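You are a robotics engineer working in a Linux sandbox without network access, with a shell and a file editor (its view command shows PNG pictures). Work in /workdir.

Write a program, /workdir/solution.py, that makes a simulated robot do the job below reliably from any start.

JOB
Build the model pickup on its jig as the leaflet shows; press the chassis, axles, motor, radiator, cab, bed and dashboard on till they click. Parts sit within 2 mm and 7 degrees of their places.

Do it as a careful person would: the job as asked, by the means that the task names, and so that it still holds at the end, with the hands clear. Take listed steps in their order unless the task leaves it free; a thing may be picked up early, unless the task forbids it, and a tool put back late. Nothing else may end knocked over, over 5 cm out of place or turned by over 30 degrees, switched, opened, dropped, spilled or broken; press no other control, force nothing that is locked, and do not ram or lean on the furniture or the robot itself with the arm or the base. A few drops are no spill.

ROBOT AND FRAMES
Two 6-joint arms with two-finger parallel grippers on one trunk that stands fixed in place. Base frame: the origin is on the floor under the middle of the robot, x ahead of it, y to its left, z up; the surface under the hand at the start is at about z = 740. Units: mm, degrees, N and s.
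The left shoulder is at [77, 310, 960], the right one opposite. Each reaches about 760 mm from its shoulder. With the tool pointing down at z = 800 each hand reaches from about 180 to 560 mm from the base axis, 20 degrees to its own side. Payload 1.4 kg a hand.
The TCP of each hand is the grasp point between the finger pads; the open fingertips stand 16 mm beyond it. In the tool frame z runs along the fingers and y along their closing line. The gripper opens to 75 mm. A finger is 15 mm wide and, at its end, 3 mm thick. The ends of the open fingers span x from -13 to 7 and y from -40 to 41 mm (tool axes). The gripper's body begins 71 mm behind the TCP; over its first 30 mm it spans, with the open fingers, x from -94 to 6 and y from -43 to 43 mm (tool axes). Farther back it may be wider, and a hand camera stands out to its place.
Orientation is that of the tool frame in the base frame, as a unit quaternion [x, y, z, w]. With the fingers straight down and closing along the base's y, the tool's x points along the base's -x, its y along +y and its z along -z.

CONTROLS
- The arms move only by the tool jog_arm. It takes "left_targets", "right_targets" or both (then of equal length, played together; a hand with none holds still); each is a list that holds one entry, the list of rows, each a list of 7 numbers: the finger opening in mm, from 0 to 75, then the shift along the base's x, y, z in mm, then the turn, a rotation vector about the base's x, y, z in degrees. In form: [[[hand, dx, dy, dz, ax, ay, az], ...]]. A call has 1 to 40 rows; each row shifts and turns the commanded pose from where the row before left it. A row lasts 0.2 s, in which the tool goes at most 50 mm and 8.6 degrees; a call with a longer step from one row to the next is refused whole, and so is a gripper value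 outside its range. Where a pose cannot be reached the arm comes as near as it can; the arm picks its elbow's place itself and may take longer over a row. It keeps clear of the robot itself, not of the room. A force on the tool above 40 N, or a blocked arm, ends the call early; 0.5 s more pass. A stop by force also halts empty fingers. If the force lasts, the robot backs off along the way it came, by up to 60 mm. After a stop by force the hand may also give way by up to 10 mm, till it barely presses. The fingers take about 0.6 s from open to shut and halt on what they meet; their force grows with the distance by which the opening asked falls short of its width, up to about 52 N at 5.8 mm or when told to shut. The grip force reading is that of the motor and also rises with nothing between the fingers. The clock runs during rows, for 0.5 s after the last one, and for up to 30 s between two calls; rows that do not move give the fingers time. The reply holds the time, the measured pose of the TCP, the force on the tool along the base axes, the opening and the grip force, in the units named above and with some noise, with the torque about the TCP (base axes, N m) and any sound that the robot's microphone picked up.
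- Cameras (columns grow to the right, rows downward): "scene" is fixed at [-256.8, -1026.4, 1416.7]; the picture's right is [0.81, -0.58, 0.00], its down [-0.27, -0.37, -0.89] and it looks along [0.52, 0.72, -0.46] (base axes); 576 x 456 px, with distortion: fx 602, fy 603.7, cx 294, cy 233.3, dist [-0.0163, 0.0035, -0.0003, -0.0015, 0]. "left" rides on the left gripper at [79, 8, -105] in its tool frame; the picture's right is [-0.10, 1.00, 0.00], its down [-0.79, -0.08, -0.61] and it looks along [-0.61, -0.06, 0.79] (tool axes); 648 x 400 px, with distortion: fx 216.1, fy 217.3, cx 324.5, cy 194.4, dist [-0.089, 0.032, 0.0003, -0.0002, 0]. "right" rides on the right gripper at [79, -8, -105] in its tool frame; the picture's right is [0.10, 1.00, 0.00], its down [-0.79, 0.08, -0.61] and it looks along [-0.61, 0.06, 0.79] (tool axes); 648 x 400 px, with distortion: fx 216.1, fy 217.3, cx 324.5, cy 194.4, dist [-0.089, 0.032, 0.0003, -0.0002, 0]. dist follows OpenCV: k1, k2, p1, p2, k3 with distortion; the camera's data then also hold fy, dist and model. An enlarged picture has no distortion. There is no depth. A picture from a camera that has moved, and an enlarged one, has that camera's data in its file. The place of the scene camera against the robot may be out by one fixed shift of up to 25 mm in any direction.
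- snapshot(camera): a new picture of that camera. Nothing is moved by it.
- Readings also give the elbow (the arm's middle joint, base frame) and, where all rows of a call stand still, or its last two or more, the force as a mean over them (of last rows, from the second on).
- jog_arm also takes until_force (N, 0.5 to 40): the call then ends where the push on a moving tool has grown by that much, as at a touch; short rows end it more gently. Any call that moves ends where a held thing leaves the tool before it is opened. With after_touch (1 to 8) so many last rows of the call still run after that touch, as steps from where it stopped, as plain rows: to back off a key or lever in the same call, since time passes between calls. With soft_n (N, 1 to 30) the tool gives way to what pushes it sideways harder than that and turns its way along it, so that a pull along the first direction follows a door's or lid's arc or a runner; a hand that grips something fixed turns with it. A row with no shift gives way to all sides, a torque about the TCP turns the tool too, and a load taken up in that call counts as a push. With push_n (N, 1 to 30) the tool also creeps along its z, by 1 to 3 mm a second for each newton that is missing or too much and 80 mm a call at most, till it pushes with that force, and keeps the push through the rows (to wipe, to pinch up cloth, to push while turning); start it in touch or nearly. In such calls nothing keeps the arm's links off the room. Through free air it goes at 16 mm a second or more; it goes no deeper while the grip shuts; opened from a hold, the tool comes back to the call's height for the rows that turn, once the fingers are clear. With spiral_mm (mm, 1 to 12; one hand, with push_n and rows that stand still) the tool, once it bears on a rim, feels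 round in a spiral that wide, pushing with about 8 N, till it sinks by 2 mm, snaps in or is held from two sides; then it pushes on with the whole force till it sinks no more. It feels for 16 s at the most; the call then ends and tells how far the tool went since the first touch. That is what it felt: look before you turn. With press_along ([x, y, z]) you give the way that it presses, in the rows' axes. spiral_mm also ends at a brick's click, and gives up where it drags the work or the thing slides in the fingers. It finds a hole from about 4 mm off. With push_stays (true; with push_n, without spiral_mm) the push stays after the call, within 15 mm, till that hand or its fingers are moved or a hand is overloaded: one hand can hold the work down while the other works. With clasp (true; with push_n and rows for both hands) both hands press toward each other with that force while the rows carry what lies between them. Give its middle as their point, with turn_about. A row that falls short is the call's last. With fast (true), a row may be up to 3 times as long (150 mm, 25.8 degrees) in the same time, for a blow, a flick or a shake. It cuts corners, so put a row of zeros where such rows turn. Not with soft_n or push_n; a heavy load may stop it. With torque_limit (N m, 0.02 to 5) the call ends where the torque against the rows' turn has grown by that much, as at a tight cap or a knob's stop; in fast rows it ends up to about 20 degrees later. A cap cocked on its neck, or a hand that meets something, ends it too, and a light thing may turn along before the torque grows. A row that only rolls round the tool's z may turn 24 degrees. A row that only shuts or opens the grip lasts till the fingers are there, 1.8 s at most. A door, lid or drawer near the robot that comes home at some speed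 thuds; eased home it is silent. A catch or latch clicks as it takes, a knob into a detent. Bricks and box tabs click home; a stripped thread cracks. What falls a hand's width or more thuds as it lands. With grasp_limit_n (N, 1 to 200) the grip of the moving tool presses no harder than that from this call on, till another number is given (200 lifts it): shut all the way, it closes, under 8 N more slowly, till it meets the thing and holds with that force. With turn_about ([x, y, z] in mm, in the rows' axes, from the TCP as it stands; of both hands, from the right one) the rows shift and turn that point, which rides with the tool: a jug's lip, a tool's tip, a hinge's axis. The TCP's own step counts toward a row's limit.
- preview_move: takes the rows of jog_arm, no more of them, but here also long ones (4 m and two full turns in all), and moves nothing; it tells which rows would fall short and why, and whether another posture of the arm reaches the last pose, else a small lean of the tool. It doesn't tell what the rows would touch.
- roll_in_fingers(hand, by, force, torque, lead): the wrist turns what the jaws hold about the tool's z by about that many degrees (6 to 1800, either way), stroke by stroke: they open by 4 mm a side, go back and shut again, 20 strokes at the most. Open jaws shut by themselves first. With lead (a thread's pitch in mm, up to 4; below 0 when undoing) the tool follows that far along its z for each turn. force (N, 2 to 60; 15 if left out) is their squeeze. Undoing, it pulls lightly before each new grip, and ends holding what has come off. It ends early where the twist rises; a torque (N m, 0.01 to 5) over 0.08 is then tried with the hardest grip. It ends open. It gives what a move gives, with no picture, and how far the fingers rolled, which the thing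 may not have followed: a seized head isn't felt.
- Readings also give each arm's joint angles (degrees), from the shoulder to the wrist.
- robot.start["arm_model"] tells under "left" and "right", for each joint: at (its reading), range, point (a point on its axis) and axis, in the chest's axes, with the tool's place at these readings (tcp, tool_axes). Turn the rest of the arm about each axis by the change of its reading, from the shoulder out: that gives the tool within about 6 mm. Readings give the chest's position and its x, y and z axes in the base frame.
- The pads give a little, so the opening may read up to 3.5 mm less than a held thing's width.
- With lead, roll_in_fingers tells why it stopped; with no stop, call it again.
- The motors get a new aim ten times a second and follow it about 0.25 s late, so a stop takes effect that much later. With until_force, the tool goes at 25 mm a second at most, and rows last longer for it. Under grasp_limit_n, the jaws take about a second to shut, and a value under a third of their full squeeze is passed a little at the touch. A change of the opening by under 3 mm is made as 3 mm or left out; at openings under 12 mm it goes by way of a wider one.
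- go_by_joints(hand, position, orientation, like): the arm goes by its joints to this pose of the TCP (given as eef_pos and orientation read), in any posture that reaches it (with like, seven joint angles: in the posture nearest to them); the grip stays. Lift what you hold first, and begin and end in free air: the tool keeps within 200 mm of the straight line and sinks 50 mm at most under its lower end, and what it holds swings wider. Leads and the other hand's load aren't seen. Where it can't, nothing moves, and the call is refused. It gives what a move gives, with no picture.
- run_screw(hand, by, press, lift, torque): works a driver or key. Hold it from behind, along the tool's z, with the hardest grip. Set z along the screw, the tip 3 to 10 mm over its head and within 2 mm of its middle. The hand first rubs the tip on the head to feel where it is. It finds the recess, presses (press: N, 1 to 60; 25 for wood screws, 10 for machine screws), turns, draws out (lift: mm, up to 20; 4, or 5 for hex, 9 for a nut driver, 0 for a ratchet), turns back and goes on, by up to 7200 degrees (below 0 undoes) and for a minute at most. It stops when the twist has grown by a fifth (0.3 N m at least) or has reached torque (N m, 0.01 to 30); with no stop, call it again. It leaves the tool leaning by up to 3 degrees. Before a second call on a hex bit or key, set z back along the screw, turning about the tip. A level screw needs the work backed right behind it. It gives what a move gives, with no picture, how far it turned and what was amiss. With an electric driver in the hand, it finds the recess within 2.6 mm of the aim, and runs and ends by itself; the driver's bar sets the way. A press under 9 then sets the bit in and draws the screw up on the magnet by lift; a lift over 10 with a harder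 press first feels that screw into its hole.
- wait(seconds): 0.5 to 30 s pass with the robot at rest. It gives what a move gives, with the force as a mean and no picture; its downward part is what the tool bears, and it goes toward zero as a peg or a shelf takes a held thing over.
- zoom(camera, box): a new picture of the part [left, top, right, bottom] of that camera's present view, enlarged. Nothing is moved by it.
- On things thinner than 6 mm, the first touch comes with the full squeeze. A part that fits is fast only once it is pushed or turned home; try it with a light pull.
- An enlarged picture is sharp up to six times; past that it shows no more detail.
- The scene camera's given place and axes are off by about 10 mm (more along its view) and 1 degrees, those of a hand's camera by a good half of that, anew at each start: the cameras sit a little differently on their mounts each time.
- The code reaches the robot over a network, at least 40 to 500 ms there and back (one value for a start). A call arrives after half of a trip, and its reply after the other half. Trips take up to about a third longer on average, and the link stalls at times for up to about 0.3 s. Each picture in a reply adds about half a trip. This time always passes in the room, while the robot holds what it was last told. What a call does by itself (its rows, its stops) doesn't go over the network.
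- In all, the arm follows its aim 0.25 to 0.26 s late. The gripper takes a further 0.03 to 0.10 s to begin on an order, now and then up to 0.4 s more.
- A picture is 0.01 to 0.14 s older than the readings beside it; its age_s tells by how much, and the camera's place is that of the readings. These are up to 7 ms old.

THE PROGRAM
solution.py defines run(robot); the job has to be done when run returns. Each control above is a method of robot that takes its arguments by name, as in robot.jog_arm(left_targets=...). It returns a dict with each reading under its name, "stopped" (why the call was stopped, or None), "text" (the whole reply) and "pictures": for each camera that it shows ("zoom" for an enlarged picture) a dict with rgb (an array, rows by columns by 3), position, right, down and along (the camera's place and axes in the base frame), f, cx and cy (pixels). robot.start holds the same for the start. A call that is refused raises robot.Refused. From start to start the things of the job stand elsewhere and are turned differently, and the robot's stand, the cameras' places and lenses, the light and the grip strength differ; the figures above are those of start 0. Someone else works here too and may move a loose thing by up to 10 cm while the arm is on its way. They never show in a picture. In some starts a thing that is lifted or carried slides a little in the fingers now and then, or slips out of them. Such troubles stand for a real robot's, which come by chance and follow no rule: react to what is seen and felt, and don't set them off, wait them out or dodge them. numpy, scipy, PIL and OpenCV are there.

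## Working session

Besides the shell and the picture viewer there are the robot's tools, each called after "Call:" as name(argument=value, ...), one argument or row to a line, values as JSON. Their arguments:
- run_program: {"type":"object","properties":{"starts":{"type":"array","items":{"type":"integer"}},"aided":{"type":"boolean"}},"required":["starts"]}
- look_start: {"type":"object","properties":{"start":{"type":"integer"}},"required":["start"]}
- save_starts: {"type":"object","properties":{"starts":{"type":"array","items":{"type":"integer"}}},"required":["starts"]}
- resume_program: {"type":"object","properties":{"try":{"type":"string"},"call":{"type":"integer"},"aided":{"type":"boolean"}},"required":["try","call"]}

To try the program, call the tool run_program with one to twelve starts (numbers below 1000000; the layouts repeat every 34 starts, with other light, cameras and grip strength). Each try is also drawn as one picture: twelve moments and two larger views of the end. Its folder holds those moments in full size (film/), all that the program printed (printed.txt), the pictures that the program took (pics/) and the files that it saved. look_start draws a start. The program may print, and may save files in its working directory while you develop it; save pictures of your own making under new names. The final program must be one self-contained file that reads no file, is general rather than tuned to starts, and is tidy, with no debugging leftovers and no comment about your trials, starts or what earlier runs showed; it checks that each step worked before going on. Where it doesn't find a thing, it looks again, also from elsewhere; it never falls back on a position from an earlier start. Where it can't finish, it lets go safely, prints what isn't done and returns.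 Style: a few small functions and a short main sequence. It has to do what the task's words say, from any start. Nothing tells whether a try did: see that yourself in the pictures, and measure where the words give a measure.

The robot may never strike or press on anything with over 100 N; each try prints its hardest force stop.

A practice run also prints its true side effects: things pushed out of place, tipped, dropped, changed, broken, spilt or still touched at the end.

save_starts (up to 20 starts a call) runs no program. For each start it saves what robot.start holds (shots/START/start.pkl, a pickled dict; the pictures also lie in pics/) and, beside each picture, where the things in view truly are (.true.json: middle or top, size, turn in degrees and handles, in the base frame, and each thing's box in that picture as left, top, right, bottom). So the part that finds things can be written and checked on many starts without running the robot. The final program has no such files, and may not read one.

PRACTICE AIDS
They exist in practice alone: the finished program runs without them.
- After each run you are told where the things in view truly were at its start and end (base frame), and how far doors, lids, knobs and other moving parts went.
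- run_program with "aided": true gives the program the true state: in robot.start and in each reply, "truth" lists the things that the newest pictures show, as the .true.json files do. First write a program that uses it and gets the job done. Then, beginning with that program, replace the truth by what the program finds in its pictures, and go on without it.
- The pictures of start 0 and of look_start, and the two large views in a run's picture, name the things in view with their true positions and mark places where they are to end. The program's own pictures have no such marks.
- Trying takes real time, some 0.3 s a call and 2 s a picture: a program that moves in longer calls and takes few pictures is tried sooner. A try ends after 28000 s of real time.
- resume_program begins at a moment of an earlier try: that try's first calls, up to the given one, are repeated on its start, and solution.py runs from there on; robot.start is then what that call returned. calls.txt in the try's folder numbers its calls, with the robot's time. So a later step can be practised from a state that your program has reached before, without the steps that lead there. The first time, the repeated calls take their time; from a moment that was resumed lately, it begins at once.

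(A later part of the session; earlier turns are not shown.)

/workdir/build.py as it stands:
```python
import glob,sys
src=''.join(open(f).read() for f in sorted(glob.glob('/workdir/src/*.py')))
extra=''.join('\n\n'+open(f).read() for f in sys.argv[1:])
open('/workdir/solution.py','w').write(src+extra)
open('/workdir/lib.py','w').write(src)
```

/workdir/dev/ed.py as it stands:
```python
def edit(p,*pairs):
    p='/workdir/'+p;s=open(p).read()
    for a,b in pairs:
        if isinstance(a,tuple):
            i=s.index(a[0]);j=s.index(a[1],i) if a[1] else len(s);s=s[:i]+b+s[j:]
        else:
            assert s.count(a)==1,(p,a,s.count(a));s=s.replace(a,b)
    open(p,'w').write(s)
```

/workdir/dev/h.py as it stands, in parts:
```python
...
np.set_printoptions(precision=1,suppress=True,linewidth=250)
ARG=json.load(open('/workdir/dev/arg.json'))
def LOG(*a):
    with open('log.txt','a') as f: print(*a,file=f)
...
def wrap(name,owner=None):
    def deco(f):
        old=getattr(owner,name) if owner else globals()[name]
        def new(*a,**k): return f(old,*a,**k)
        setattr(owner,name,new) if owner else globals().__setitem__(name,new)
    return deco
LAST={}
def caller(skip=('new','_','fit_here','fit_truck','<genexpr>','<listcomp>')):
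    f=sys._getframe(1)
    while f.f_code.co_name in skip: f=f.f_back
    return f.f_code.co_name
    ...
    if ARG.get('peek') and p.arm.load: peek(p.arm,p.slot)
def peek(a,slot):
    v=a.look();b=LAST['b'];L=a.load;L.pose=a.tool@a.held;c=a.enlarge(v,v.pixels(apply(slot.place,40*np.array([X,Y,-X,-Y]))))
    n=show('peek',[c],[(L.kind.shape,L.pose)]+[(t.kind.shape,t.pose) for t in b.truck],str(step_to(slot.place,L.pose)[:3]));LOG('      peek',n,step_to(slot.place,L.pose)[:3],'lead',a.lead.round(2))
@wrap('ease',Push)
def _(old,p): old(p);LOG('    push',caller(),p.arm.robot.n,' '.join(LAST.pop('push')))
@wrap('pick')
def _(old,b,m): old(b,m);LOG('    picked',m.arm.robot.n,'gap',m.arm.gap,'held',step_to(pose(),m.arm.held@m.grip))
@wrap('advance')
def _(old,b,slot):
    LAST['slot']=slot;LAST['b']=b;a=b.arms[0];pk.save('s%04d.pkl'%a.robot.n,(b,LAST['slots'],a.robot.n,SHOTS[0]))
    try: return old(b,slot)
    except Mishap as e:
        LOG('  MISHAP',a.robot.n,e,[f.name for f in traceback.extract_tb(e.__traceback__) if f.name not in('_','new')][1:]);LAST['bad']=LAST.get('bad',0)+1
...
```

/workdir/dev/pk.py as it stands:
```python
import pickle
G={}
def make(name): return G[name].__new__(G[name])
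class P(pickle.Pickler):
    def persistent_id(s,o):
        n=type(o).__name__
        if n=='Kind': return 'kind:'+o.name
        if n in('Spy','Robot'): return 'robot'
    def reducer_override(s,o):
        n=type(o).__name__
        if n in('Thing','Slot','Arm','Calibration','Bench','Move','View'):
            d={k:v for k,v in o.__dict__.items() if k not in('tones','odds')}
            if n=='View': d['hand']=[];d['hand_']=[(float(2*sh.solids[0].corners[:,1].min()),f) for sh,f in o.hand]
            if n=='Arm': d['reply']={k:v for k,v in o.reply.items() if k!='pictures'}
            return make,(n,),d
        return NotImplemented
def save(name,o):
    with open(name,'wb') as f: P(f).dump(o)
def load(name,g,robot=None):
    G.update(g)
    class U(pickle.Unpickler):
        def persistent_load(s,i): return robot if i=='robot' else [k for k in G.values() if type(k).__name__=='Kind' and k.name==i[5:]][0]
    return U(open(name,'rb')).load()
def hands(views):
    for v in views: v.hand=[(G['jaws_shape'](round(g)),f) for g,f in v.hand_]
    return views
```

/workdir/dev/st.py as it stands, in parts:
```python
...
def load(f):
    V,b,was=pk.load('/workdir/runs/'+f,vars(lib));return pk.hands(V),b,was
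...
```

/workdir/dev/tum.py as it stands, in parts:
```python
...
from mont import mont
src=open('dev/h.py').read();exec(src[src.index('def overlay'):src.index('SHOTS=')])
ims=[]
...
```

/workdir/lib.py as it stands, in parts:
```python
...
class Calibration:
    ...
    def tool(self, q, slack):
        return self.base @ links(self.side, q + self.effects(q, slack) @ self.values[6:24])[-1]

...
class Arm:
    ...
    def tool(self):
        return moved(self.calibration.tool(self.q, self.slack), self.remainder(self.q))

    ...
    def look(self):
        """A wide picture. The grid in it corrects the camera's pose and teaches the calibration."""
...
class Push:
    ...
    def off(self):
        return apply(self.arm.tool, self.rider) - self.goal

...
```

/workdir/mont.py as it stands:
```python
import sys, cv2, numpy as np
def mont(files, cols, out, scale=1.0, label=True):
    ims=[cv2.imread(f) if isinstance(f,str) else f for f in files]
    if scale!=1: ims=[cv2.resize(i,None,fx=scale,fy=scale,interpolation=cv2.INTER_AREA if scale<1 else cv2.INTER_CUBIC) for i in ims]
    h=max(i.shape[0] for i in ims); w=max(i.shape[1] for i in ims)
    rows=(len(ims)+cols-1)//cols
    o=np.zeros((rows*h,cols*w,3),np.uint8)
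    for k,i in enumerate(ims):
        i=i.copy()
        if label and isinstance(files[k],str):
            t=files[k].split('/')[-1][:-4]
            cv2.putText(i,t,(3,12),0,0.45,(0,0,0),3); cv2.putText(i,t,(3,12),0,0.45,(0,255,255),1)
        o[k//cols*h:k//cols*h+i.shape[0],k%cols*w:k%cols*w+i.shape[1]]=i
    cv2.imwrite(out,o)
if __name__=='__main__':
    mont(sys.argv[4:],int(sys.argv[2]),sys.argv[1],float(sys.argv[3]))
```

```bash
cd /workdir; for s in 35 36 41 42 44 51; do echo == $s; grep -n -i "mishap\|: the\|: it\|Error" runs/042_start$s/printed.txt | head -12; wc -l runs/042_start$s/log.txt; done; grep -n -i -A28 "seat" runs/042_start51/log.txt | sed -n 1,90p | cut -c1-200
```

```text
== 35
1:chassis: the chassis slipped out of the fingers
56:ValueError: zero-size array to reduction operation minimum which has no identity
17 runs/042_start35/log.txt
== 36
1:seat: it is not in its place
350 runs/042_start36/log.txt
== 41
1:wheel: the jig has moved
2:radiator: it has shifted in the fingers
3:radiator: it has shifted in the fingers
4:windshield: the fingers find no way to take it
5:windshield: the fingers find no way to take it
6:windshield: the fingers find no way to take it
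355 runs/042_start41/log.txt
== 42
1:radiator: the fingers find no way to take it
2:radiator: the fingers find no way to take it
3:radiator: the fingers find no way to take it
4:radiator: the fingers find no way to take it
5:radiator: the fingers find no way to take it
6:radiator: the fingers find no way to take it
171 runs/042_start42/log.txt
== 44
352 runs/042_start44/log.txt
== 51
1:seat: it is not in its place
2:seat: it does not go onto its pegs
3:seat: it has slid in the fingers
449 runs/042_start51/log.txt
2:  stock 1 take_stock 147s missing [] clutter 6724 jig q75 (215,0); rack q64 (206,299); chassis q74 (85,0); axle q76 (298,27); axle q75 (255,226); wheel q73 (284,300); wheel q71 (238,300); wheel q74 
3-  inspect 1 jig True q0.74 [215.6   0.2  18.8] up1.00 [ 0.4  0.  -0.1  0.  -0.1  0.1] 4 views 17s 
4-jig [215.6   0.2   0. ] [ 0.  0. 90.]
5-  inspect 2 radiator True q0.78 [187.6 146.5   7.1] up0.00 [-0.2  0.8  0.5  0.3 -0.2 -0. ] 2 views 9s 
6-  aside radiator left w35.6 32/0>-60/1 [ 54.7 193.3]
7-    fit 3 pick q0.70 [-0.2  0.2  0.1 -0.   0.1  0. ] 
8-    creep pick 1 [0.  0.5 0.3] True
9-    fit 4 see_load q0.67 [-0.1  0.   0.4 -0.5  1.3  0.4] 
10-    picked 161 gap 35.3 held [ 0.2  0.1 -1.9 -0.3  1.3 -0.4]
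11-    fit 5 see_load q0.69 [-0.1  0.2  0.8  3.6  2.2 -0. ] 
12-    creep set_down 1 [-1.1  0.7  0.3] True
13-  inspect 6 cab True q0.74 [ 243.1 -173.6   17.4] up1.00 [ 0.  -0.3  0.5 -1.   0.1  0.1] 2 views 8s 
14-  aside cab right w60.0 82/0>-90/0 [ 195.  -324.8]
15-    fit 7 pick q0.72 [-0.1  0.1 -0.3  0.2  0.1 -0. ] 
16-    creep pick 1 [-0.3  0.  -0.3] True
17-    fit 8 see_load q0.69 [-0.6  0.3 -0.1  0.   0.1 -0.1] 
18-    picked 189 gap 59.5 held [ 0.   0.6 -0.3 -0.1 -0.1  0.1]
19-    fit 9 see_load q0.69 [ 0.  -0.1 -0.1  0.1  0.1  0. ] 
20-    creep set_down 1 [-0.5  0.  -0.2] True
21-STEP 0 chassis call 201 clock 275 real 253
22-  inspect 10 chassis True q0.79 [85.5  0.4  8.1] up1.00 [ 0.1  0.   0.1 -0.  -0.1 -0.1] 2 views 6s 
23-  plan chassis right w43.6 o[14, 14] 90/0>90/0 last m50,30 1.1s
24-    fit 11 pick q0.66 [-0.3 -0.  -0.1 -0.2  0.   0. ] 
25-    creep pick 2 [-0.1 -0.1 -0.7] True
26-    fit 12 see_load q0.61 [-0.3  0.1 -0.   0.1  0.1 -0. ] 
27-    picked 218 gap 43.0 held [-0.5  0.3 -1.2 -0.1 -0.3  0. ]
28-    fit 13 see_load q0.63 [-0.   0.1  0.1 -0.1  0.   0. ] 
29-    creep enter 1 [-0.3 -0.5 -0.6] True
30-    creep enter 2 [0.2 0.  0.6] True
--
225:STEP 10 seat call 844 clock 1121 real 750
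226:  inspect 88 seat True q0.70 [ 155.6 -159.6   17.2] up1.00 [-0.4  0.7 -0.8  0.2  0.1 -1.1] 2 views 5s 
227:  plan seat right w6.8 o[14, 14] 145/8>0/8 last m3,24 0.9s
228-    fit 89 pick q0.58 [-0.1 -0.2  0.1  0.1 -0.1  0.1] 
229-    creep pick 2 [-0.5 -0.  -0.5] True
230-    fit 90 see_load q0.62 [-0.7 -0.4  0.4 -0.2  0.2  0.1] 
231-    picked 871 gap 5.2 held [ 0.5  0.7 -0.9 -0.3  0.2 -0.1]
232-    fit 91 see_load q0.68 [-0.4 -0.1  0.7  0.  -0.8 -0.1] 
233-    fit 92 see_truck q0.72 [ 0.2  0.1  0.  -0.  -0.  -0.1] at slot [0.2 0.1] 
234-    creep enter 6 [-0.6 -0.4 -1.3] True
235-      872 travel rows 22 dt 5.2 aim [26.4 44.3 70.3 70.1 80.2 25.3] lead [ 0.13  0.57 -0.2  -0.14 -0.41  0.33] off [ 0.4 -2.3  2.9] F [-7.4 -3.4 -0.9]
236-      876 enter rows 2 dt 1.7 aim [26.6 44.3 71.2 69.1 80.2 25.4] lead [ 0.31  0.32  0.66 -0.72 -0.19  0.46] off [ 2.1 -2.3  4.8] F [ 0.6 -0.7  0.4]
237-      877 creep rows 4 dt 1.4 aim [26.9 44.8 72.4 67.6 80.  25.8] lead [ 0.38  0.99 -0.49  0.05 -0.36  0.67] off [ 1.4 -3.8  4.4] F [ 0.9 -1.   1.1]
238-      878 creep rows 6 dt 1.8 aim [27.  45.2 71.7 68.1 79.9 26. ] lead [ 0.32  0.06  1.   -0.85 -0.03  0.42] off [ 2.8 -1.5  4.5] F [-1.4 -0.2  1.1]
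239-      879 creep rows 6 dt 1.8 aim [26.8 44.8 72.3 67.8 80.1 25.9] lead [ 0.19 -0.1   0.73 -0.5   0.02  0.18] off [ 2.  -0.5  2.2] F [ 0.4 -0.3 -0.4]
240-      880 creep rows 6 dt 1.8 aim [26.7 44.6 72.4 67.8 80.3 25.7] lead [ 0.13 -0.43  0.38 -0.37  0.06  0.32] off [ 0.1 -1.  -1.2] F [ 2.2 -0.3  1.2]
241-      881 creep rows 7 dt 2.0 aim [26.7 44.3 72.2 67.9 80.3 25.7] lead [ 0.17 -0.4   1.34 -1.05  0.18  0.31] off [2. 0. 3.] F [0.3 0.4 1.1]
242-      882 creep rows 6 dt 1.8 aim [26.7 44.2 72.7 67.6 80.4 25.7] lead [ 0.08 -0.43  0.83 -0.73  0.02  0.23] off [ 0.7 -0.4  0.7] F [1.9 1.2 0.1]
243-    creep enter 6 [0.9 0.1 0.2] True
244-      881 creep rows 7 dt 2.0 aim [26.7 44.3 72.2 67.9 80.3 25.7] lead [ 0.17 -0.4   1.34 -1.05  0.18  0.31] off [2. 0. 3.] F [0.3 0.4 1.1]
245-      882 creep rows 6 dt 1.8 aim [26.7 44.2 72.7 67.6 80.4 25.7] lead [ 0.08 -0.43  0.83 -0.73  0.02  0.23] off [ 0.7 -0.4  0.7] F [1.9 1.2 0.1]
246-      884 creep rows 4 dt 1.6 aim [26.7 45.1 74.3 64.9 80.2 25.6] lead [ 0.19  0.32  0.31 -0.41  0.07  0.27] off [ 1.1 -0.9  3.5] F [1.7 0.3 1.2]
247-      885 creep rows 6 dt 1.8 aim [26.7 45.5 74.  65.1 80.3 25.7] lead [ 0.11  0.19  0.6  -0.62 -0.16  0.13] off [ 1.5 -0.7  3.6] F [-0.6  0.1  0.2]
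248-      886 creep rows 6 dt 1.7 aim [26.7 45.6 74.  65.  80.1 25.6] lead [ 0.03  0.32  0.75 -0.66 -0.26  0.08] off [ 2.1 -0.1  5. ] F [ 0.5 -0.7  0.3]
249-      887 creep rows 6 dt 1.8 aim [26.6 45.7 74.2 65.  80.  25.5] lead [ 0.16  0.2   0.73 -0.8  -0.2   0.31] off [ 1.7 -1.2  4.3] F [-0.7  0.   0.6]
250-      888 creep rows 6 dt 1.8 aim [26.7 45.7 74.2 64.9 80.  25.6] lead [ 0.16  0.1   1.01 -0.92 -0.14  0.42] off [ 2.4 -0.8  4.7] F [-0.3  0.   0.2]
251-      889 creep rows 6 dt 1.8 aim [26.7 45.6 74.4 64.7 80.1 25.8] lead [ 0.23  0.07  1.07 -0.84 -0.13  0.48] off [ 3.1 -1.   4.6] F [7.1 3.6 1. ]
252-    push enter 893 F0:3.9/-0(0.6,0.2) F7:0.0/7(1.3,-0.8) F12:0.6/13(1.0,-1.1)
253-    fit 93 see_truck q0.71 [-0.  0.  0. -0. -0. -0.] at slot [-0.  0.] 
254-    fit 94 height_in q0.36 [ 0.   0.1  1.7  1.6 -0.1  0.1] 
255-    fit 95 height_in q0.25 [-3.5  0.3  3.5 -3.2 -1.8  0.4] 
--
257:  inspect 96 seat False q0.70 [198.5 -28.1  72.3] up1.00 [0. 0. 0. 0. 0. 0.] 2 views 7s 
258:  stock 98 look_around 30s missing ['seat'] clutter 6724 
259:  inspect 98 seat True q0.64 [ 141.7 -249.8   17.5] up1.00 [-0.2  0.5 -0.6  0.3  0.4 -1.1] 2 views 7s 
260:  plan seat right w22.0 o[14, 14] -47/0>90/0 last m48,29 0.5s
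261-    fit 99 pick q0.62 [-0.1 -0.1  0.  -0.3 -0.2  0.2] 
262-    creep pick 1 [-0.6 -0.8  0.5] True
263-    fit 100 see_load q0.64 [ 0.4  0.6 -0.1  0.2  0.5 -0. ] 
264-    picked 1008 gap 20.6 held [-0.3  0.7 -0.1  0.2  0.3  0. ]
265-    fit 101 see_load q0.63 [-0.1 -0.3  0.5 -0.9 -0.1 -0.1] 
266-    fit 102 see_truck q0.66 [-0.4 -0.1  0.  -0.  -0.  -0. ] at slot [-0.4 -0. ] 
267-    creep enter 6 [-0.6 -0.9 -1.2] True
268-      1009 travel rows 21 dt 5.0 aim [ 37.2  38.8  78.   65.4  86.8 -53.9] lead [ 0.13  0.53 -0.57  0.13  0.09 -0.17] off [-1.1 -1.5  1.2] F [-3.3 -2.3 -0.4]
269-      1013 enter rows 2 dt 1.5 aim [ 37.2  39.   78.6  64.6  86.9 -53.8] lead [ 0.11  0.55 -0.05 -0.41  0.05 -0.19] off [-0.7 -1.2  3.7] F [-0.6 -0.9  0.6]
270-      1014 creep rows 3 dt 1.2 aim [ 37.3  39.8  79.1  63.4  86.9 -54. ] lead [ 0.24  0.63 -0.1  -0.48  0.04 -0.03] off [-0.3 -2.2  4. ] F [0.4 1.2 1.8]
271-      1015 creep rows 6 dt 1.8 aim [ 37.4  39.9  79.   63.3  86.9 -53.9] lead [ 0.3   0.52  0.37 -0.71 -0.17  0.05] off [ 1.4 -2.2  5.2] F [-0.4 -0.1  1.5]
272-      1016 creep rows 6 dt 1.8 aim [ 37.4  39.8  79.3  63.2  86.7 -53.8] lead [ 0.37  0.4   0.44 -0.71 -0.45  0.07] off [ 2.3 -3.1  4.9] F [-0.8 -0.6  1.6]
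273-      1017 creep rows 6 dt 1.8 aim [ 37.5  39.7  79.5  63.1  86.5 -53.7] lead [ 0.49  0.31  0.29 -0.96 -0.51  0.2 ] off [ 1.4 -5.1  3.9] F [-0.1 -0.1  0.8]
274-      1018 creep rows 6 dt 1.8 aim [ 37.6  39.6  79.4  63.   86.4 -53.6] lead [ 0.45  0.18  0.95 -1.1  -0.42  0.14] off [ 3.2 -3.1  5.5] F [ 0.7 -0.1  1.8]
275-      1019 creep rows 6 dt 1.8 aim [ 37.6  39.5  79.8  62.8  86.4 -53.6] lead [ 0.46  0.15  0.54 -1.01 -0.48  0.3 ] off [ 2.  -4.4  3.8] F [0.7 0.8 1.2]
276-    creep enter 1 [-1.  -3.6  9.9] False
277-      1018 creep rows 6 dt 1.8 aim [ 37.6  39.6  79.4  63.   86.4 -53.6] lead [ 0.45  0.18  0.95 -1.1  -0.42  0.14] off [ 3.2 -3.1  5.5] F [ 0.7 -0.1  1.8]
278-      1019 creep rows 6 dt 1.8 aim [ 37.6  39.5  79.8  62.8  86.4 -53.6] lead [ 0.46  0.15  0.54 -1.01 -0.48  0.3 ] off [ 2.  -4.4  3.8] F [0.7 0.8 1.2]
279-      1021 creep rows 5 dt 1.8 aim [ 37.7  40.4  81.6  59.8  86.3 -53.4] lead [ 0.58  1.3   0.87 -2.67 -1.05  0.26] off [ 1.2 -8.1 13.7] F [ 1.5 -0.4  5. ]
280-    push enter 1024 F0:17.3/12(-0.5,-4.4) F7:18.0/18(-0.6,-4.6)
281-    fit 103 see_load q0.68 [-0.1 -0.2  0.4 -1.  -0.1 -0.1] 
282-    fit 104 see_truck q0.65 [-0.1  0.   0.  -0.  -0.  -0. ] at slot [-0.1  0. ] 
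283-    creep enter 6 [-0.  -0.1  0.5] True
284-      1025 enter rows 3 dt 1.1 aim [ 37.1  38.8  78.1  65.3  86.7 -53.8] lead [ 0.    0.06  0.14 -0.14 -0.42 -0.17] off [ 0.8 -0.8  1.2] F [-3.  -0.8 -0.6]
```

```bash
cd /workdir; grep -n "STEP\|MISHAP\|False" runs/042_start36/log.txt | tail -16 | cut -c1-160; sed -n '/STEP 10/,$p' runs/042_start36/log.txt | grep -v "^      [0-9]" | cut -c1-220 | head -50; grep -h -B9 -A5 "False" runs/042_start*/log.txt | grep -A8 "creep.*False" | cut -c1-200 | head -60
```

```text
164:STEP 8 radiator call 658 clock 811 real 531
189:STEP 9 cab call 751 clock 938 real 607
217:STEP 10 seat call 801 clock 1014 real 654
232:STEP 11 seat call 857 clock 1086 real 694
250:    creep enter 1 [-2.1 -2.8 -7.1] False
266:    creep enter 1 [1.5 0.9 6.8] False
270:    creep enter 1 [2.  0.7 9.7] False
278:    creep enter 1 [1.7 0.1 9.7] False
312:  MISHAP 1004 it is not in its place ['height_in']
313:  inspect 102 seat False q0.71 [231.3 -27.5  74.3] up1.00 [0. 0. 0. 0. 0. 0.] 2 views 5s 
319:  MISHAP 1478 no seat is to be seen ['locate']
325:  MISHAP 1974 no seat is to be seen ['locate']
331:  MISHAP 2485 no seat is to be seen ['locate']
337:  MISHAP 2999 no seat is to be seen ['locate']
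343:  MISHAP 3505 no seat is to be seen ['locate']
349:  MISHAP 4001 no seat is to be seen ['locate']
STEP 10 seat call 801 clock 1014 real 654
  inspect 73 seat True q0.72 [  37.3 -117.6   17.3] up1.00 [ 0.1 -0.1 -0.1 -0.6 -0.  -0.2] 2 views 7s 
  plan seat left w6.8 o[14, 14] -91/35>-4/35 last m66,15 1.2s
    fit 74 pick q0.62 [ 0.4 -0.1 -0.1  0.3  0.6  0.7] 
    creep pick 3 [ 0.   0.3 -0.1] True
    fit 75 see_load q0.59 [ 0.7  0.1 -0.1  0.2  0.3  0.6] 
    fit 76 see_load q0.69 [ 0.7 -1.2 -0.   3.7 -0.1  0.7] 
    picked 835 gap 4.9 held [-3.   0.5  1.3 -0.5  3.7 -0.1]
    fit 77 see_load q0.72 [-0.1  0.1 -0.   0.1  0.1 -0.1] 
    fit 78 see_truck q0.72 [ 0.3 -0.   0.  -0.  -0.  -0.2] at slot [0.2 0. ] 
    creep enter 2 [ 0.3 -0.   1.1] True
    creep enter 5 [-0.2  0.1  1.2] True
    push enter 852 F0:5.1/1(-0.1,0.7) F7:-0.4/6(-2.4,0.1) F12:-0.9/13(-3.2,-0.3)
    fit 79 see_truck q0.69 [ 0.3  0.   0.  -0.  -0.  -0. ] at slot [0.3 0. ] 
    fit 80 height_in q0.74 [-0.   0.3 -0.9 -0.3  0.   0.9] 
STEP 11 seat call 857 clock 1086 real 694
  inspect 81 seat True q0.69 [ 357.3 -255.5   17.3] up1.00 [-0.2  0.7  0.1  0.3  1.   1.2] 2 views 5s 
  plan seat right w6.8 o[14, 14] -6/45>-57/30 regrip [  72.2 -151.6] m25,24 9.4s
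    fit 82 pick q0.67 [ 0.1 -0.1 -0.1  0.3  0.2 -0.9] 
    creep pick 4 [ 0.5 -0.5  0.1] True
    fit 83 see_load q0.73 [ 0.1 -0.8  0.7 -0.7 -0.1 -0.1] 
    picked 876 gap 5.1 held [ 0.2 -0.6 -1.2  0.5 -0.3 -0.4]
    fit 84 see_load q0.74 [ 0.7 -1.  -0.4  1.6  1.1 -0.1] 
    creep set_down 1 [ 0.7 -1.  -0.3] True
  inspect 85 seat True q0.71 [  72.4 -153.    17.4] up1.00 [-2.   3.5 -0.2  0.3 -0.9  0.9] 2 views 5s 
  plan seat right w6.8 o[14, 14] 119/25>-3/25 last m16,18 0.1s
    fit 86 pick q0.62 [-0.3 -0.1 -0.1 -0.3  0.1 -0. ] 
    creep pick 3 [0.9 0.2 1. ] True
    fit 87 see_load q0.64 [-0.4  0.8  0.6 -0.3  0.   0.7] 
    fit 88 see_load q0.72 [-0.9  1.8  0.2 -3.7 -1.1  0.9] 
    picked 901 gap 4.9 held [-3.5 -0.5  2.2 -1.   4.  -0.2]
    fit 89 see_load q0.68 [-0.3  0.  -0.  -0.1 -1.   0. ] 
    fit 90 see_truck q0.77 [-0.2  0.1  0.  -0.  -0.  -0.1] at slot [-0.2  0. ] 
    creep enter 1 [-2.1 -2.8 -7.1] False
    creep enter 6 [1.3 1.  1. ] True
    push enter 919 F0:5.0/2(1.2,0.2) F7:4.1/8(-0.4,0.5) F7:4.1/9(-0.0,0.4) F7:3.7/10(-0.4,1.1)
    fit 91 see_load q0.70 [-0.2 -0.1 -0.1 -0.2 -0.4  0. ] 
    fit 92 see_truck q0.75 [-0.2  0.   0.   0.  -0.  -0. ] at slot [-0.2  0. ] 
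    creep enter 1 [1.5 0.9 6.8] False
    creep enter 1 [2.  0.7 9.7] False
    push enter 932 F0:16.3/9(3.1,1.0) F7:14.9/13(2.8,0.3)
    fit 93 see_load q0.69 [ 0.  -0.1 -0.2 -0.2 -0.9 -0. ] 
    fit 94 see_truck q0.78 [ 0.2  0.2  0.  -0.  -0.  -0. ] at slot [0.2 0.2] 
    creep enter 1 [-0.1 -0.2 -0.3] True
    creep enter 1 [1.7 0.1 9.7] False
    push enter 945 F0:16.4/6(2.1,-0.2) F7:15.2/12(1.6,0.2)
    fit 95 see_load q0.68 [ 0.1 -0.1 -0.  -0.2  0.   0. ] 
    fit 96 see_truck q0.76 [-0. -0.  0.  0. -0.  0.] at slot [ 0. -0.] 
    creep enter 2 [-0.8 -0.1 -0. ] True
    creep enter 6 [-1.3 -1.1 -1.1] True
    creep enter 1 [-2.1 -2.8 -7.1] False
      902 travel rows 24 dt 5.9 aim [ 30.6  51.9  55.3  42.8 101.7  33.8] lead [ 0.13 -0.66  1.93 -1.2   0.17  0.23] off [2.5 0.4 3.2] F [ 0.8 -0.2  2. ]
      906 enter rows 2 dt 1.7 aim [ 30.7  52.   56.2  41.9 101.8  33.9] lead [ 0.17 -0.62  1.47 -0.93  0.18  0.45] off [ 2.  -0.5  1.2] F [1.  0.7 0.2]
      907 creep rows 3 dt 1.3 aim [ 30.8  51.5  58.3  40.2 102.   34.4] lead [ 0.31 -0.73  0.23 -0.3   0.21  0.48] off [ 0.  -3.2 -6.1] F [3.4 2.  0.5]
    creep enter 6 [1.3 1.  1. ] True
      906 enter rows 2 dt 1.7 aim [ 30.7  52.   56.2  41.9 101.8  33.9] lead [ 0.17 -0.62  1.47 -0.93  0.18  0.45] off [ 2.  -0.5  1.2] F [1.  0.7 0.2]
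--
      909 creep rows 4 dt 1.6 aim [ 31.   51.8  59.6  37.8 102.   34.4] lead [ 0.37 -0.25  0.19 -0.25  0.22  0.4 ] off [ 1.  -3.2 -1.7] F [2.1 0.8 0.6]
      910 creep rows 6 dt 1.8 aim [ 31.   52.1  59.6  37.8 102.   34.3] lead [ 0.26  0.03  0.05 -0.03  0.27  0.3 ] off [ 1.  -1.7  0.4] F [1.2 0.6 0.8]
--
    creep enter 1 [1.5 0.9 6.8] False
      920 enter rows 5 dt 1.6 aim [ 30.7  51.7  55.5  42.7 101.8  33.9] lead [ 0.48 -0.09 -1.22  0.61  0.32  0.27] off [-0.7 -5.  -7.2] F [-8.8 -6.2 -2.3]
      926 enter rows 2 dt 1.7 aim [ 30.5  52.2  55.5  42.6 101.3  33.9] lead [ 0.18  0.33 -0.98  0.28 -0.22  0.2 ] off [-1.1 -3.6 -2.2] F [-1.3 -0.5 -0.6]
      927 creep rows 3 dt 1.3 aim [ 30.7  52.7  55.2  42.1 101.1  34.1] lead [ 0.26  0.55  0.04 -0.45  0.04  0.25] off [ 0.5 -2.8  4.8] F [-3.4 -2.9 -0.1]
    creep enter 1 [2.  0.7 9.7] False
      926 enter rows 2 dt 1.7 aim [ 30.5  52.2  55.5  42.6 101.3  33.9] lead [ 0.18  0.33 -0.98  0.28 -0.22  0.2 ] off [-1.1 -3.6 -2.2] F [-1.3 -0.5 -0.6]
      927 creep rows 3 dt 1.3 aim [ 30.7  52.7  55.2  42.1 101.1  34.1] lead [ 0.26  0.55  0.04 -0.45  0.04  0.25] off [ 0.5 -2.8  4.8] F [-3.4 -2.9 -0.1]
      929 creep rows 6 dt 2.0 aim [ 30.8  53.6  58.5  38.4 101.4  34.2] lead [ 0.34  1.19  0.88 -1.18  0.15  0.22] off [ 2.6 -2.  14.7] F [5.7 3.6 5.1]
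    push enter 932 F0:16.3/9(3.1,1.0) F7:14.9/13(2.8,0.3)
    fit 93 see_load q0.69 [ 0.  -0.1 -0.2 -0.2 -0.9 -0. ] 
    fit 94 see_truck q0.78 [ 0.2  0.2  0.  -0.  -0.  -0. ] at slot [0.2 0.2] 
    creep enter 1 [-0.1 -0.2 -0.3] True
    creep enter 1 [1.7 0.1 9.7] False
      937 enter rows 3 dt 2.0 aim [ 29.9  53.6  52.7  44.7 100.7  33.9] lead [-0.    1.05 -1.33  0.79 -0.01  0.18] off [-0.8 -0.6  3.4] F [-3.  -1.5 -0.6]
      938 creep rows 3 dt 1.2 aim [ 29.9  54.7  52.1  44.7 100.7  34.1] lead [ 0.    0.87 -1.01  0.49 -0.03  0.2 ] off [-0.8 -0.8  3.1] F [-11.8  -6.8  -2.1]
      942 creep rows 5 dt 1.8 aim [ 30.2  55.3  54.6  41.6 100.8  34.2] lead [ 0.12  1.16  0.6  -1.09  0.09  0.31] off [ 0.7 -0.9 13.1] F [4.7 2.7 4.9]
    push enter 945 F0:16.4/6(2.1,-0.2) F7:15.2/12(1.6,0.2)
    fit 95 see_load q0.68 [ 0.1 -0.1 -0.  -0.2  0.   0. ] 
--
      982 creep rows 6 dt 1.8 aim [ 30.5  53.5  58.   39.  101.2  34.2] lead [ 0.38  0.33  0.42 -0.45  0.42  0.22] off [ 1.9 -2.   4.9] F [ 0.6 -0.2  1.4]
      983 creep rows 6 dt 1.8 aim [ 30.5  53.6  58.2  38.9 101.2  34.1] lead [ 0.41  0.38 -0.18 -0.1   0.54  0.16] off [ 0.8 -2.5  2.4] F [1.4 1.2 1. ]
--
    creep enter 1 [ 2.7 -1.4  6.8] False
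      854 creep rows 6 dt 1.9 aim [27.8 63.  36.2 62.4 99.2 26.9] lead [-0.04 -1.48  1.48 -0.92 -0.04 -0.03] off [-0.9  0.1 -6.7] F [ 4.2 -2.3 -0.5]
      855 creep rows 7 dt 2.2 aim [27.8 63.  35.7 62.7 99.3 26.9] lead [-0.06 -0.85  0.47 -0.33 -0.04 -0.05] off [-1.2  0.  -5.7] F [ 8.3 -4.9  0.2]
      857 creep rows 5 dt 2.1 aim [28.  63.1 38.8 59.5 99.3 26.9] lead [ 0.08 -0.94  2.08 -1.11  0.02 -0.04] off [ 2.  -0.3  1.2] F [-1.3  1.2  1.1]
    push enter 862 F0:2.7/-1(0.8,-0.2) F7:0.6/5(-0.5,0.3) F10:0.6/11(-0.7,0.3) F15:-0.7/13*(-1.3,0.4)
STEP 9 cab call 864 clock 1229 real 751
--
    creep pick 1 [-0.7  0.2 -0.6] True
    fit 88 see_load q0.69 [-0.2 -0.1 -0.  -0.1 -0.1 -0.1] 
--
    creep enter 6 [1.9 0.8 6.1] False
      1259 enter rows 5 dt 1.7 aim [ 31.5  57.1  47.1  48.9 102.9  29.9] lead [ 0.07  0.07 -0.27 -0.22 -0.13  0.04] off [-1.1 -1.9 -1.1] F [-2.1 -0.8 -1. ]
      1263 enter rows 2 dt 2.5 aim [ 31.5  56.7  48.6  47.9 103.   30.1] lead [ 0.12  0.   -0.68  0.03 -0.09  0.28] off [-1.6 -2.9 -3.8] F [ 3.6  2.  -0.1]
      1264 creep rows 3 dt 1.3 aim [ 31.6  56.8  48.7  47.1 102.9  30.4] lead [ 0.06  0.1  -0.32  0.25 -0.11  0.49] off [ 0.4 -1.3 -0.5] F [2.2 2.  1. ]
      1265 creep rows 6 dt 2.0 aim [ 31.6  56.9  48.9  47.2 102.9  30.5] lead [ 0.06 -0.22  0.65 -0.8  -0.13  0.17] off [-0.3 -1.4  0.5] F [1.  1.  1.8]
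      1266 creep rows 6 dt 1.9 aim [ 31.6  56.7  49.6  46.6 102.9  30.3] lead [ 0.06 -0.19 -0.16 -0.28 -0.18  0.03] off [-1.3 -2.1 -3.1] F [8.5 5.8 1.1]
--
STEP 7 motor call 632 clock 841 real 559
  inspect 52 motor True q0.76 [109.3 203.4  19. ] up1.00 [ -0.3   0.2   0.5  -1.   -0.5 178.4] 2 views 9s 
--
    creep enter 1 [-3.   1.7 -8.5] False
      665 travel rows 14 dt 3.8 aim [28.5 60.1 42.3 67.5 94.2 27.4] lead [ 0.38 -0.62  1.76 -0.9   0.42  0.64] off [3.1 1.3 2.6] F [-2.5  1.7  0. ]
      669 enter rows 2 dt 2.4 aim [28.5 60.2 43.  66.6 94.2 27.3] lead [ 0.35 -1.1   2.46 -1.36  0.33  0.51] off [3.1 1.1 1.6] F [0.1 0.2 1. ]
      670 creep rows 3 dt 1.4 aim [28.8 59.1 46.4 64.4 94.5 27.8] lead [ 0.27 -1.39  1.07 -0.6   0.17  0.83] off [ 0.3  2.6 -6.9] F [ 4.2 -3.  -0.7]
    creep enter 3 [ 0.  -0.5  2. ] True
    push enter 680 F0:6.2/1(1.1,-1.1) F7:1.7/6(-0.8,0.7) F10:0.8/10(-0.8,0.8) F15:0.8/15(-1.3,0.2) F20:0.2/20*(-1.0,0.6)
--
  inspect 19 axle True q0.77 [255.6 227.4   5.4] up1.00 [  0.4   0.8   1.    0.1  -1.3 179.6] 2 views 7s 
```

```bash
cd /workdir; cat > /tmp/e.py <<'E'
import sys;sys.path.insert(0,'dev')
from ed import edit
edit('dev/h.py',("ARG=json.load(open('/workdir/dev/arg.json'))","ARG=json.load(open('/workdir/dev/arg.json'));ARG.update(ARG.get(os.getcwd().split('start')[-1],{}))"),
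("def _(old,p): old(p);LOG('    push',caller(),p.arm.robot.n,' '.join(LAST.pop('push')))",
"""def _(old,p):
    if ARG.get('peek2') and p.arm.load: peek(p.arm,p.slot)
    old(p);LOG('    push',caller(),p.arm.robot.n,' '.join(LAST.pop('push')),'eased %.1f'%(p.off@p.slot.way))
    if ARG.get('peek2') and p.arm.load: peek(p.arm,p.slot);LAST['peek']=p.arm.load
@wrap('grip',Arm)
def _(old,a,o):
    old(a,o)
    if LAST.get('peek'): peek(a,LAST['slot'],LAST.pop('peek'))"""),
("def peek(a,slot):\n    v=a.look();b=LAST['b'];L=a.load;L.pose=a.tool@a.held;","def peek(a,slot,L=None):\n    v=a.look();b=LAST['b'];L=L or a.load;L.pose=a.tool@a.held if a.load else L.pose;"))
E
python /tmp/e.py; echo '{"bad":0,"peek2":1,"last":10,"51":{"state":"042_start51/s0844.pkl"},"36":{"state":"042_start36/s0857.pkl","last":11}}' > dev/arg.json; python build.py dev/h.py; ls runs/042_start51/s0844.pkl runs/042_start36/s0857.pkl
```

```text
runs/042_start36/s0857.pkl
runs/042_start51/s0844.pkl
```

Call:
resume_program(
  try="042_start51",
  call=844,
)

```text
start 51: the program ran to its end; ended at 1175 s after 47 calls; force stops 0; side effects: none; picture: runs/043_start51/film.png
truly, at the start (base frame, mm): chrome truck bumper middle [313.0, 318.0, 754.0], turned 99.0 degrees; whitewall wheel middle [334.0, 261.0, 773.0], turned -90.0 degrees; whitewall wheel middle [380.0, 261.0, 773.0], turned -90.0 degrees; chrome truck bumper middle [335.0, 142.0, 754.0], turned 4.0 degrees; whitewall wheel middle [426.0, 261.0, 773.0], turned -90.0 degrees; whitewall wheel middle [472.0, 261.0, 773.0], turned -90.0 degrees; tan bucket seat middle [343.0, -200.0, 763.0], turned 54.0 degrees; tan bucket seat middle [330.0, -291.0, 763.0], turned 133.0 degrees; chrome windshield middle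 [487.0, -306.0, 761.0], turned -73.0 degrees; chrome roll bar middle [420.0, -311.0, 769.0], turned 62.0 degrees; white fuel tank middle [202.0, -316.0, 760.0], turned -163.0 degrees; black chassis middle [273.0, -40.0, 754.0], turned -90.0 degrees; gray axle middle [486.0, -12.0, 751.0], turned 164.0 degrees; gray axle middle [443.0, 187.0, 751.0], turned -90.0 degrees; yellow truck motor middle [445.0, 128.0, 765.0], turned -122.0 degrees; chrome radiator shell middle [375.0, 106.0, 753.0], turned -147.0 degrees
truly, at the end (base frame, mm): chrome truck bumper middle [313.0, 318.0, 754.0], turned 99.0 degrees; whitewall wheel middle [361.0, -128.0, 793.0], turned -90.0 degrees; whitewall wheel middle [361.0, 58.0, 793.0], turned -90.0 degrees; chrome truck bumper middle [335.0, 142.0, 754.0], turned 4.0 degrees; whitewall wheel middle [446.0, 58.0, 793.0], turned -90.0 degrees; whitewall wheel middle [445.0, -128.0, 793.0], turned -90.0 degrees; tan bucket seat middle [390.0, -69.0, 815.0], turned -91.0 degrees; tan bucket seat middle [330.0, -291.0, 763.0], turned 133.0 degrees; chrome windshield middle [487.0, -306.0, 761.0], turned -73.0 degrees; chrome roll bar middle [420.0, -311.0, 769.0], turned 62.0 degrees; white fuel tank middle [202.0, -316.0, 760.0], turned -163.0 degrees; black chassis middle [403.0, -40.0, 786.0], turned -90.0 degrees; gray axle middle [403.0, 58.0, 793.0], turned 90.0 degrees; gray axle middle [403.0, -128.0, 793.0], turned -90.0 degrees; yellow truck motor middle [403.0, 7.0, 807.0], turned -90.0 degrees; chrome radiator shell middle [403.0, 41.0, 809.0], turned -90.0 degrees
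dev stop
```

```bash
cd /workdir; cut -c1-220 runs/043_start51/log.txt | grep -v "^      [0-9]"; ls runs/043_start51/o/*peek*jpg; python mont.py /tmp/a.png 2 1 runs/043_start51/o/*peek*jpg runs/043_start51/o/*height*_0.jpg
```

```text
STEP 10 seat call 844 clock 0 real 0
  inspect 88 seat True q0.66 [ 155.6 -159.7   17.2] up1.00 [-0.4  0.7 -0.8  0.3  0.1 -1.1] 2 views 7s 
  plan seat right w6.8 o[14, 14] 145/8>0/8 last m3,24 1.0s
    fit 89 pick q0.59 [-0.2 -0.3  0.1  0.1 -0.1 -0. ] 
    creep pick 2 [-0.3 -0.5 -0.3] True
    fit 90 see_load q0.63 [-0.7 -0.7  0.3 -0.5  0.4  0. ] 
    picked 866 gap 5.2 held [ 0.6  0.8 -1.2 -0.6  0.1 -0.1]
    fit 91 see_load q0.64 [-0.1 -0.2 -0.  -0.1 -0.2  0. ] 
    fit 92 see_truck q0.71 [ 0.3  0.1  0.  -0.  -0.  -0.1] at slot [0.2 0.1] 
    creep enter 3 [ 0.5  0.7 -1.8] True
    creep enter 1 [0.5 0.1 1.1] True
      peek 93 [-0.1  0.1 -0.4] lead [ 0.1  4.   1.7 -3.1  3.2 -0.2]
    push enter 882 F0:4.7/1(-0.6,-0.1) F7:0.6/8(1.0,-0.9) F12:0.9/15(0.9,-1.2) eased 1.3
      peek 94 [ 0.   0.1 -0.1] lead [-0.  -0.1 -0.2  0.1  0.5 -0. ]
      peek 95 [ 0.   0.1 -0.1] lead [ 0.1 -0.2 -0.   0.1  0.5 -0. ]
    fit 96 see_truck q0.71 [ 0.1  0.1  0.  -0.  -0.  -0. ] at slot [0.1 0.1] 
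    fit 97 height_in q0.63 [ 0.2  0.  -0.9  1.1  0.4  1. ] 
END call 891 clock 1175 real 35 cpu 6 MB 253
runs/043_start51/o/093_peek_0.jpg
runs/043_start51/o/094_peek_0.jpg
runs/043_start51/o/095_peek_0.jpg
```

View /tmp/a.png

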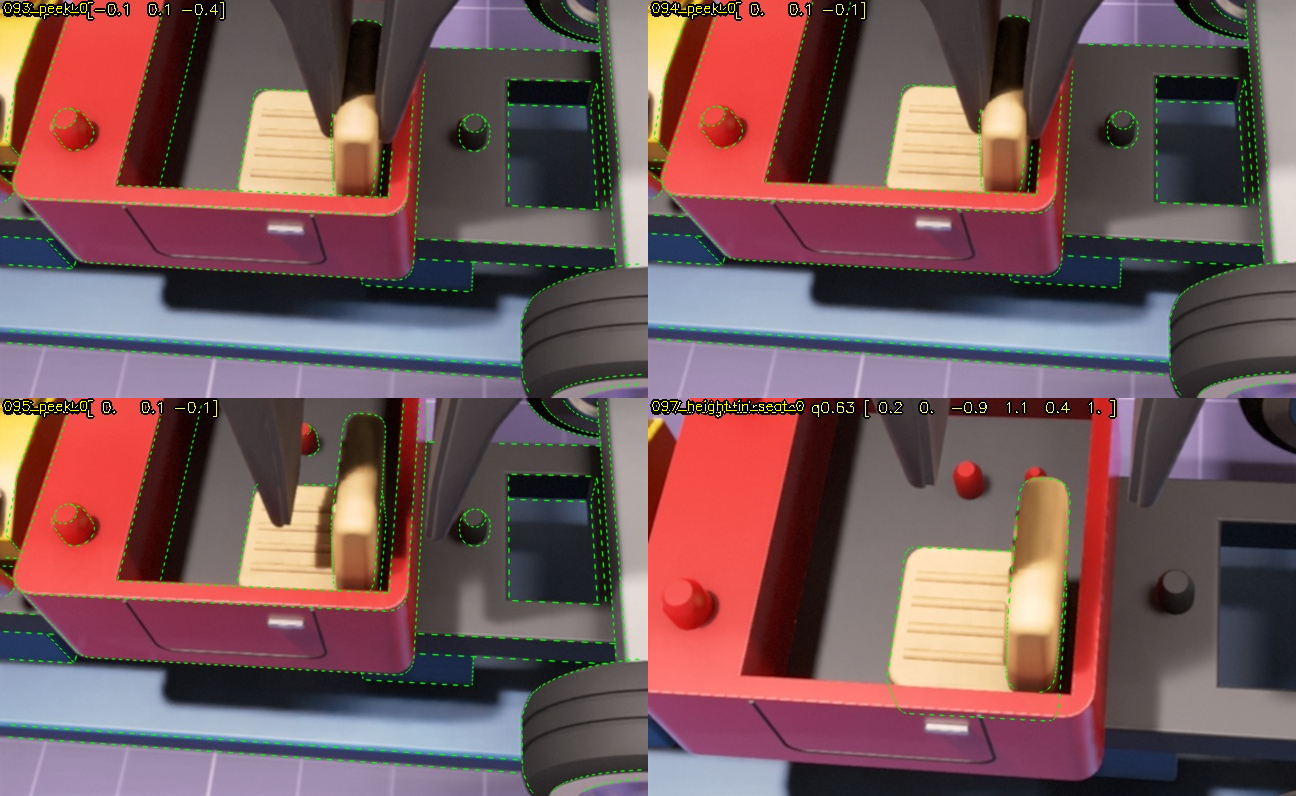

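```bash
cd /workdir; sed -n '883,900p' runs/042_start51/calls.txt | cut -c1-260; python mont.py /tmp/a.png 3 0.7 runs/042_start51/o/091*jpg runs/042_start51/o/094*jpg runs/042_start51/o/095*jpg runs/042_start36/o/10[01]*_[01].jpg; sed -n '/creep enter 2 \[-0.8/,/MISHAP/p' runs/042_start36/log.txt | grep -v "^      [0-9]" | cut -c1-200
```

```text
883 1170.9 s snapshot
884 1172.4 s jog_arm
885 1174.2 s jog_arm
886 1175.9 s jog_arm
887 1177.7 s jog_arm
888 1179.5 s jog_arm
889 1181.3 s jog_arm
890 1182.5 s jog_arm
891 1184.5 s jog_arm
892 1185.9 s jog_arm
893 1187.3 s jog_arm
894 1188.3 s jog_arm
895 1190.1 s jog_arm
896 1190.2 s snapshot
897 1190.3 s zoom
898 1190.6 s zoom
899 1192.3 s jog_arm
900 1193.5 s jog_arm
    creep enter 2 [-0.8 -0.1 -0. ] True
    creep enter 6 [-1.3 -1.1 -1.1] True
    push enter 969 F0:5.7/2(-1.2,-1.2) F7:4.3/7(-2.4,-1.5) F7:4.8/8(-2.3,-1.2) F7:5.1/8(-2.0,-1.0)
    fit 97 see_load q0.68 [-0.4  0.1  0.4 -0.1  0.4  0. ] 
    fit 98 see_truck q0.75 [ 0.1  0.   0.   0.  -0.   0.1] at slot [0.1 0.1] 
    creep enter 4 [0.3 0.4 0.9] True
    creep enter 6 [ 0.  -0.5  0.1] True
    push enter 989 F0:5.3/0(0.2,-0.8) F7:-0.2/6(-1.9,0.3) F12:-1.5/12(-3.1,-0.2)
    fit 99 see_truck q0.74 [ 0.1  0.   0.   0.  -0.  -0. ] at slot [0.1 0. ] 
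    fit 100 height_in q0.66 [-0.   0.9  7.1 -1.   0.3  0.7] 
    fit 101 height_in q0.67 [ 2.4  0.9  5.6 -0.1 -0.4 -0.1] 
  MISHAP 1004 it is not in its place ['height_in']
```

View /tmp/a.png

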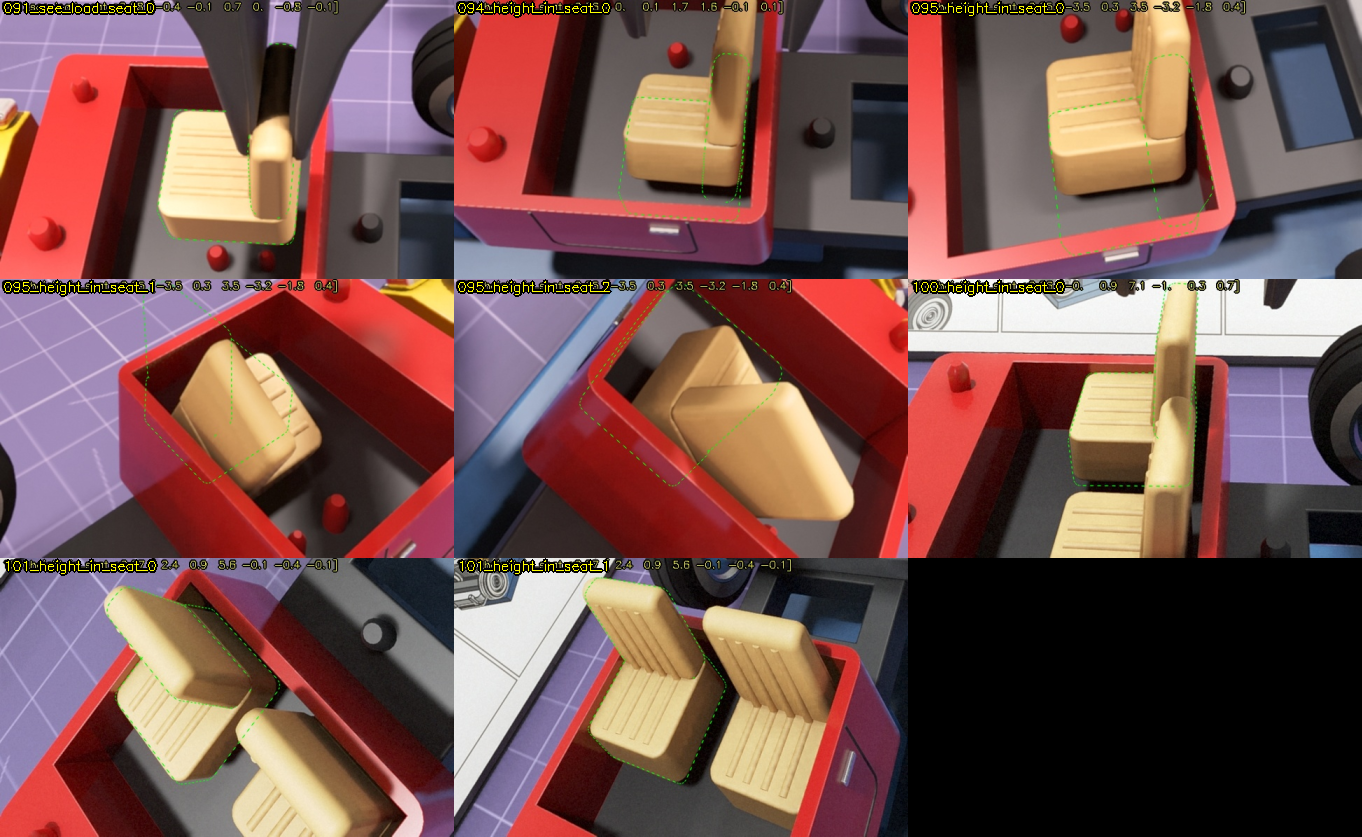

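```bash
cd /workdir
grep -h "  inspect" runs/04[0-2]_*/log.txt | sed 's/roll bar/rollbar/' | awk '$4=="True"{k=$3; q=substr($5,2); a[k]=a[k]" "substr(q,3)} END{for(k in a) print k, a[k]}' | while read k r; do echo $k $(echo $r | tr ' ' '\n' | sort -n | tr '\n' ' '); done; grep -H "  inspect" runs/04[0-2]_*/log.txt | grep "q0.[45]\|False" | cut -c6-170
```

```text
cab 70 72 73 74 74 76 76 78 80 81 84
bed 66 71
wheel 72 74 74 74 74 75 75 75 76 76 76 76 76 76 77 77 78 78 78 78 79 79 79 80 80 80 80 80 80 81 81 82 83 83 84 84 85 86 86 86 87 89 90
tank 46 68
seat 60 61 63 64 64 65 65 66 68 68 68 69 70 71 72 72 73 74 74 75 77 78
motor 63 66 67 68 69 71 72 74 75 75 75 76 76
axle 61 61 63 68 69 69 70 70 70 71 73 73 74 74 77 77 77 77 77 79 85
bumper 49 67 71 72 72 72 72 72 72 73 73 73 73 73 74 75 75 77 77 77
windshield 64 66 66 66 66 66 66 66 66 67 71 72
jig 68 69 69 72 72 74 74 75 75 75 76 78
rollbar 67 74
dashboard 59 64 64 68 68
chassis 54 70 76 76 77 78 78 78 78 78 79 79 79 81 81 81 87
radiator 49 49 49 54 54 59 60 60 60 60 61 61 61 61 61 61 61 62 62 62 62 63 63 64 65 65 66 66 67 68 68 69 69 69 69 69 70 70 70 71 72 73 73 76 77 78 78
040_start38/log.txt:  inspect 60 radiator False q0.78 [  31.1 -209.8   20.4] up1.00 [0. 0. 0. 0. 0. 0.] 2 views 7s 
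040_start38/log.txt:  inspect 62 radiator True q0.54 [  -6.5 -258.4   19.1] up0.95 [-0.3  0.2 -0.4 -0.6  0.3  0.4] 2 views 8s 
040_start38/log.txt:  inspect 66 radiator True q0.54 [  30.1 -208.5   20.5] up1.00 [-0.8  1.1  0.1  0.7  0.7  1.2] 2 views 5s 
040_start38/log.txt:  inspect 109 tank True q0.46 [  49.9 -372.8    8.9] up1.00 [ 0.9  0.  -0.9 -0.4 -0.3 -0.2] 2 views 9s UNSURE
040_start41/log.txt:  inspect 64 radiator True q0.49 [ 40.9 -43.8  21.2] up1.00 [  -2.4    0.6    0.8    0.9   -1.1 -173.9] 2 views 6s 
040_start41/log.txt:  inspect 66 radiator True q0.49 [ 40.9 -43.5  20.5] up1.00 [ -0.5   0.6  -0.7  -0.4   1.2 179.9] 2 views 7s 
040_start41/log.txt:  inspect 98 dashboard True q0.59 [ 119.8 -185.7    8.5] up1.00 [-0.5  0.6  0.8  0.2  0.6 -0.7] 2 views 7s 
040_start44/log.txt:  inspect 64 radiator True q0.49 [ 179.2 -332.5   20. ] up1.00 [-2.7 -5.  -0.4  0.9 -0.7  0.9] 2 views 9s 
040_start48/log.txt:  inspect 50 radiator False q0.68 [ 33.8 175.1   6.9] up-0.00 [0. 0. 0. 0. 0. 0.] 2 views 9s 
040_start51/log.txt:  inspect 95 radiator True q0.59 [187.5 146.6   7.2] up0.00 [-0.  -0.  -0.  -0.1 -0.1 -0. ] 2 views 12s 
042_start35/log.txt:  inspect 5 chassis False q0.78 [187.5   7.2  74.2] up1.00 [0. 0. 0. 0. 0. 0.] 2 views 11s 
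042_start35/log.txt:  inspect 8 chassis True q0.54 [152.6  14.3   9.2] up1.00 [ 0.2  0.7 -0.3  0.5 -0.2  0.3] 2 views 12s 
042_start36/log.txt:  inspect 102 seat False q0.71 [231.3 -27.5  74.3] up1.00 [0. 0. 0. 0. 0. 0.] 2 views 5s 
042_start41/log.txt:  inspect 91 seat False q0.72 [156.1  41.3  17.6] up1.00 [0. 0. 0. 0. 0. 0.] 2 views 13s 
042_start44/log.txt:  inspect 128 bumper True q0.49 [135.8 382.8   4.6] up0.99 [-0.2  0.7 -0.8  0.5  0.9  0.1] 2 views 10s UNSURE
042_start51/log.txt:  inspect 96 seat False q0.70 [198.5 -28.1  72.3] up1.00 [0. 0. 0. 0. 0. 0.] 2 views 7s 
```

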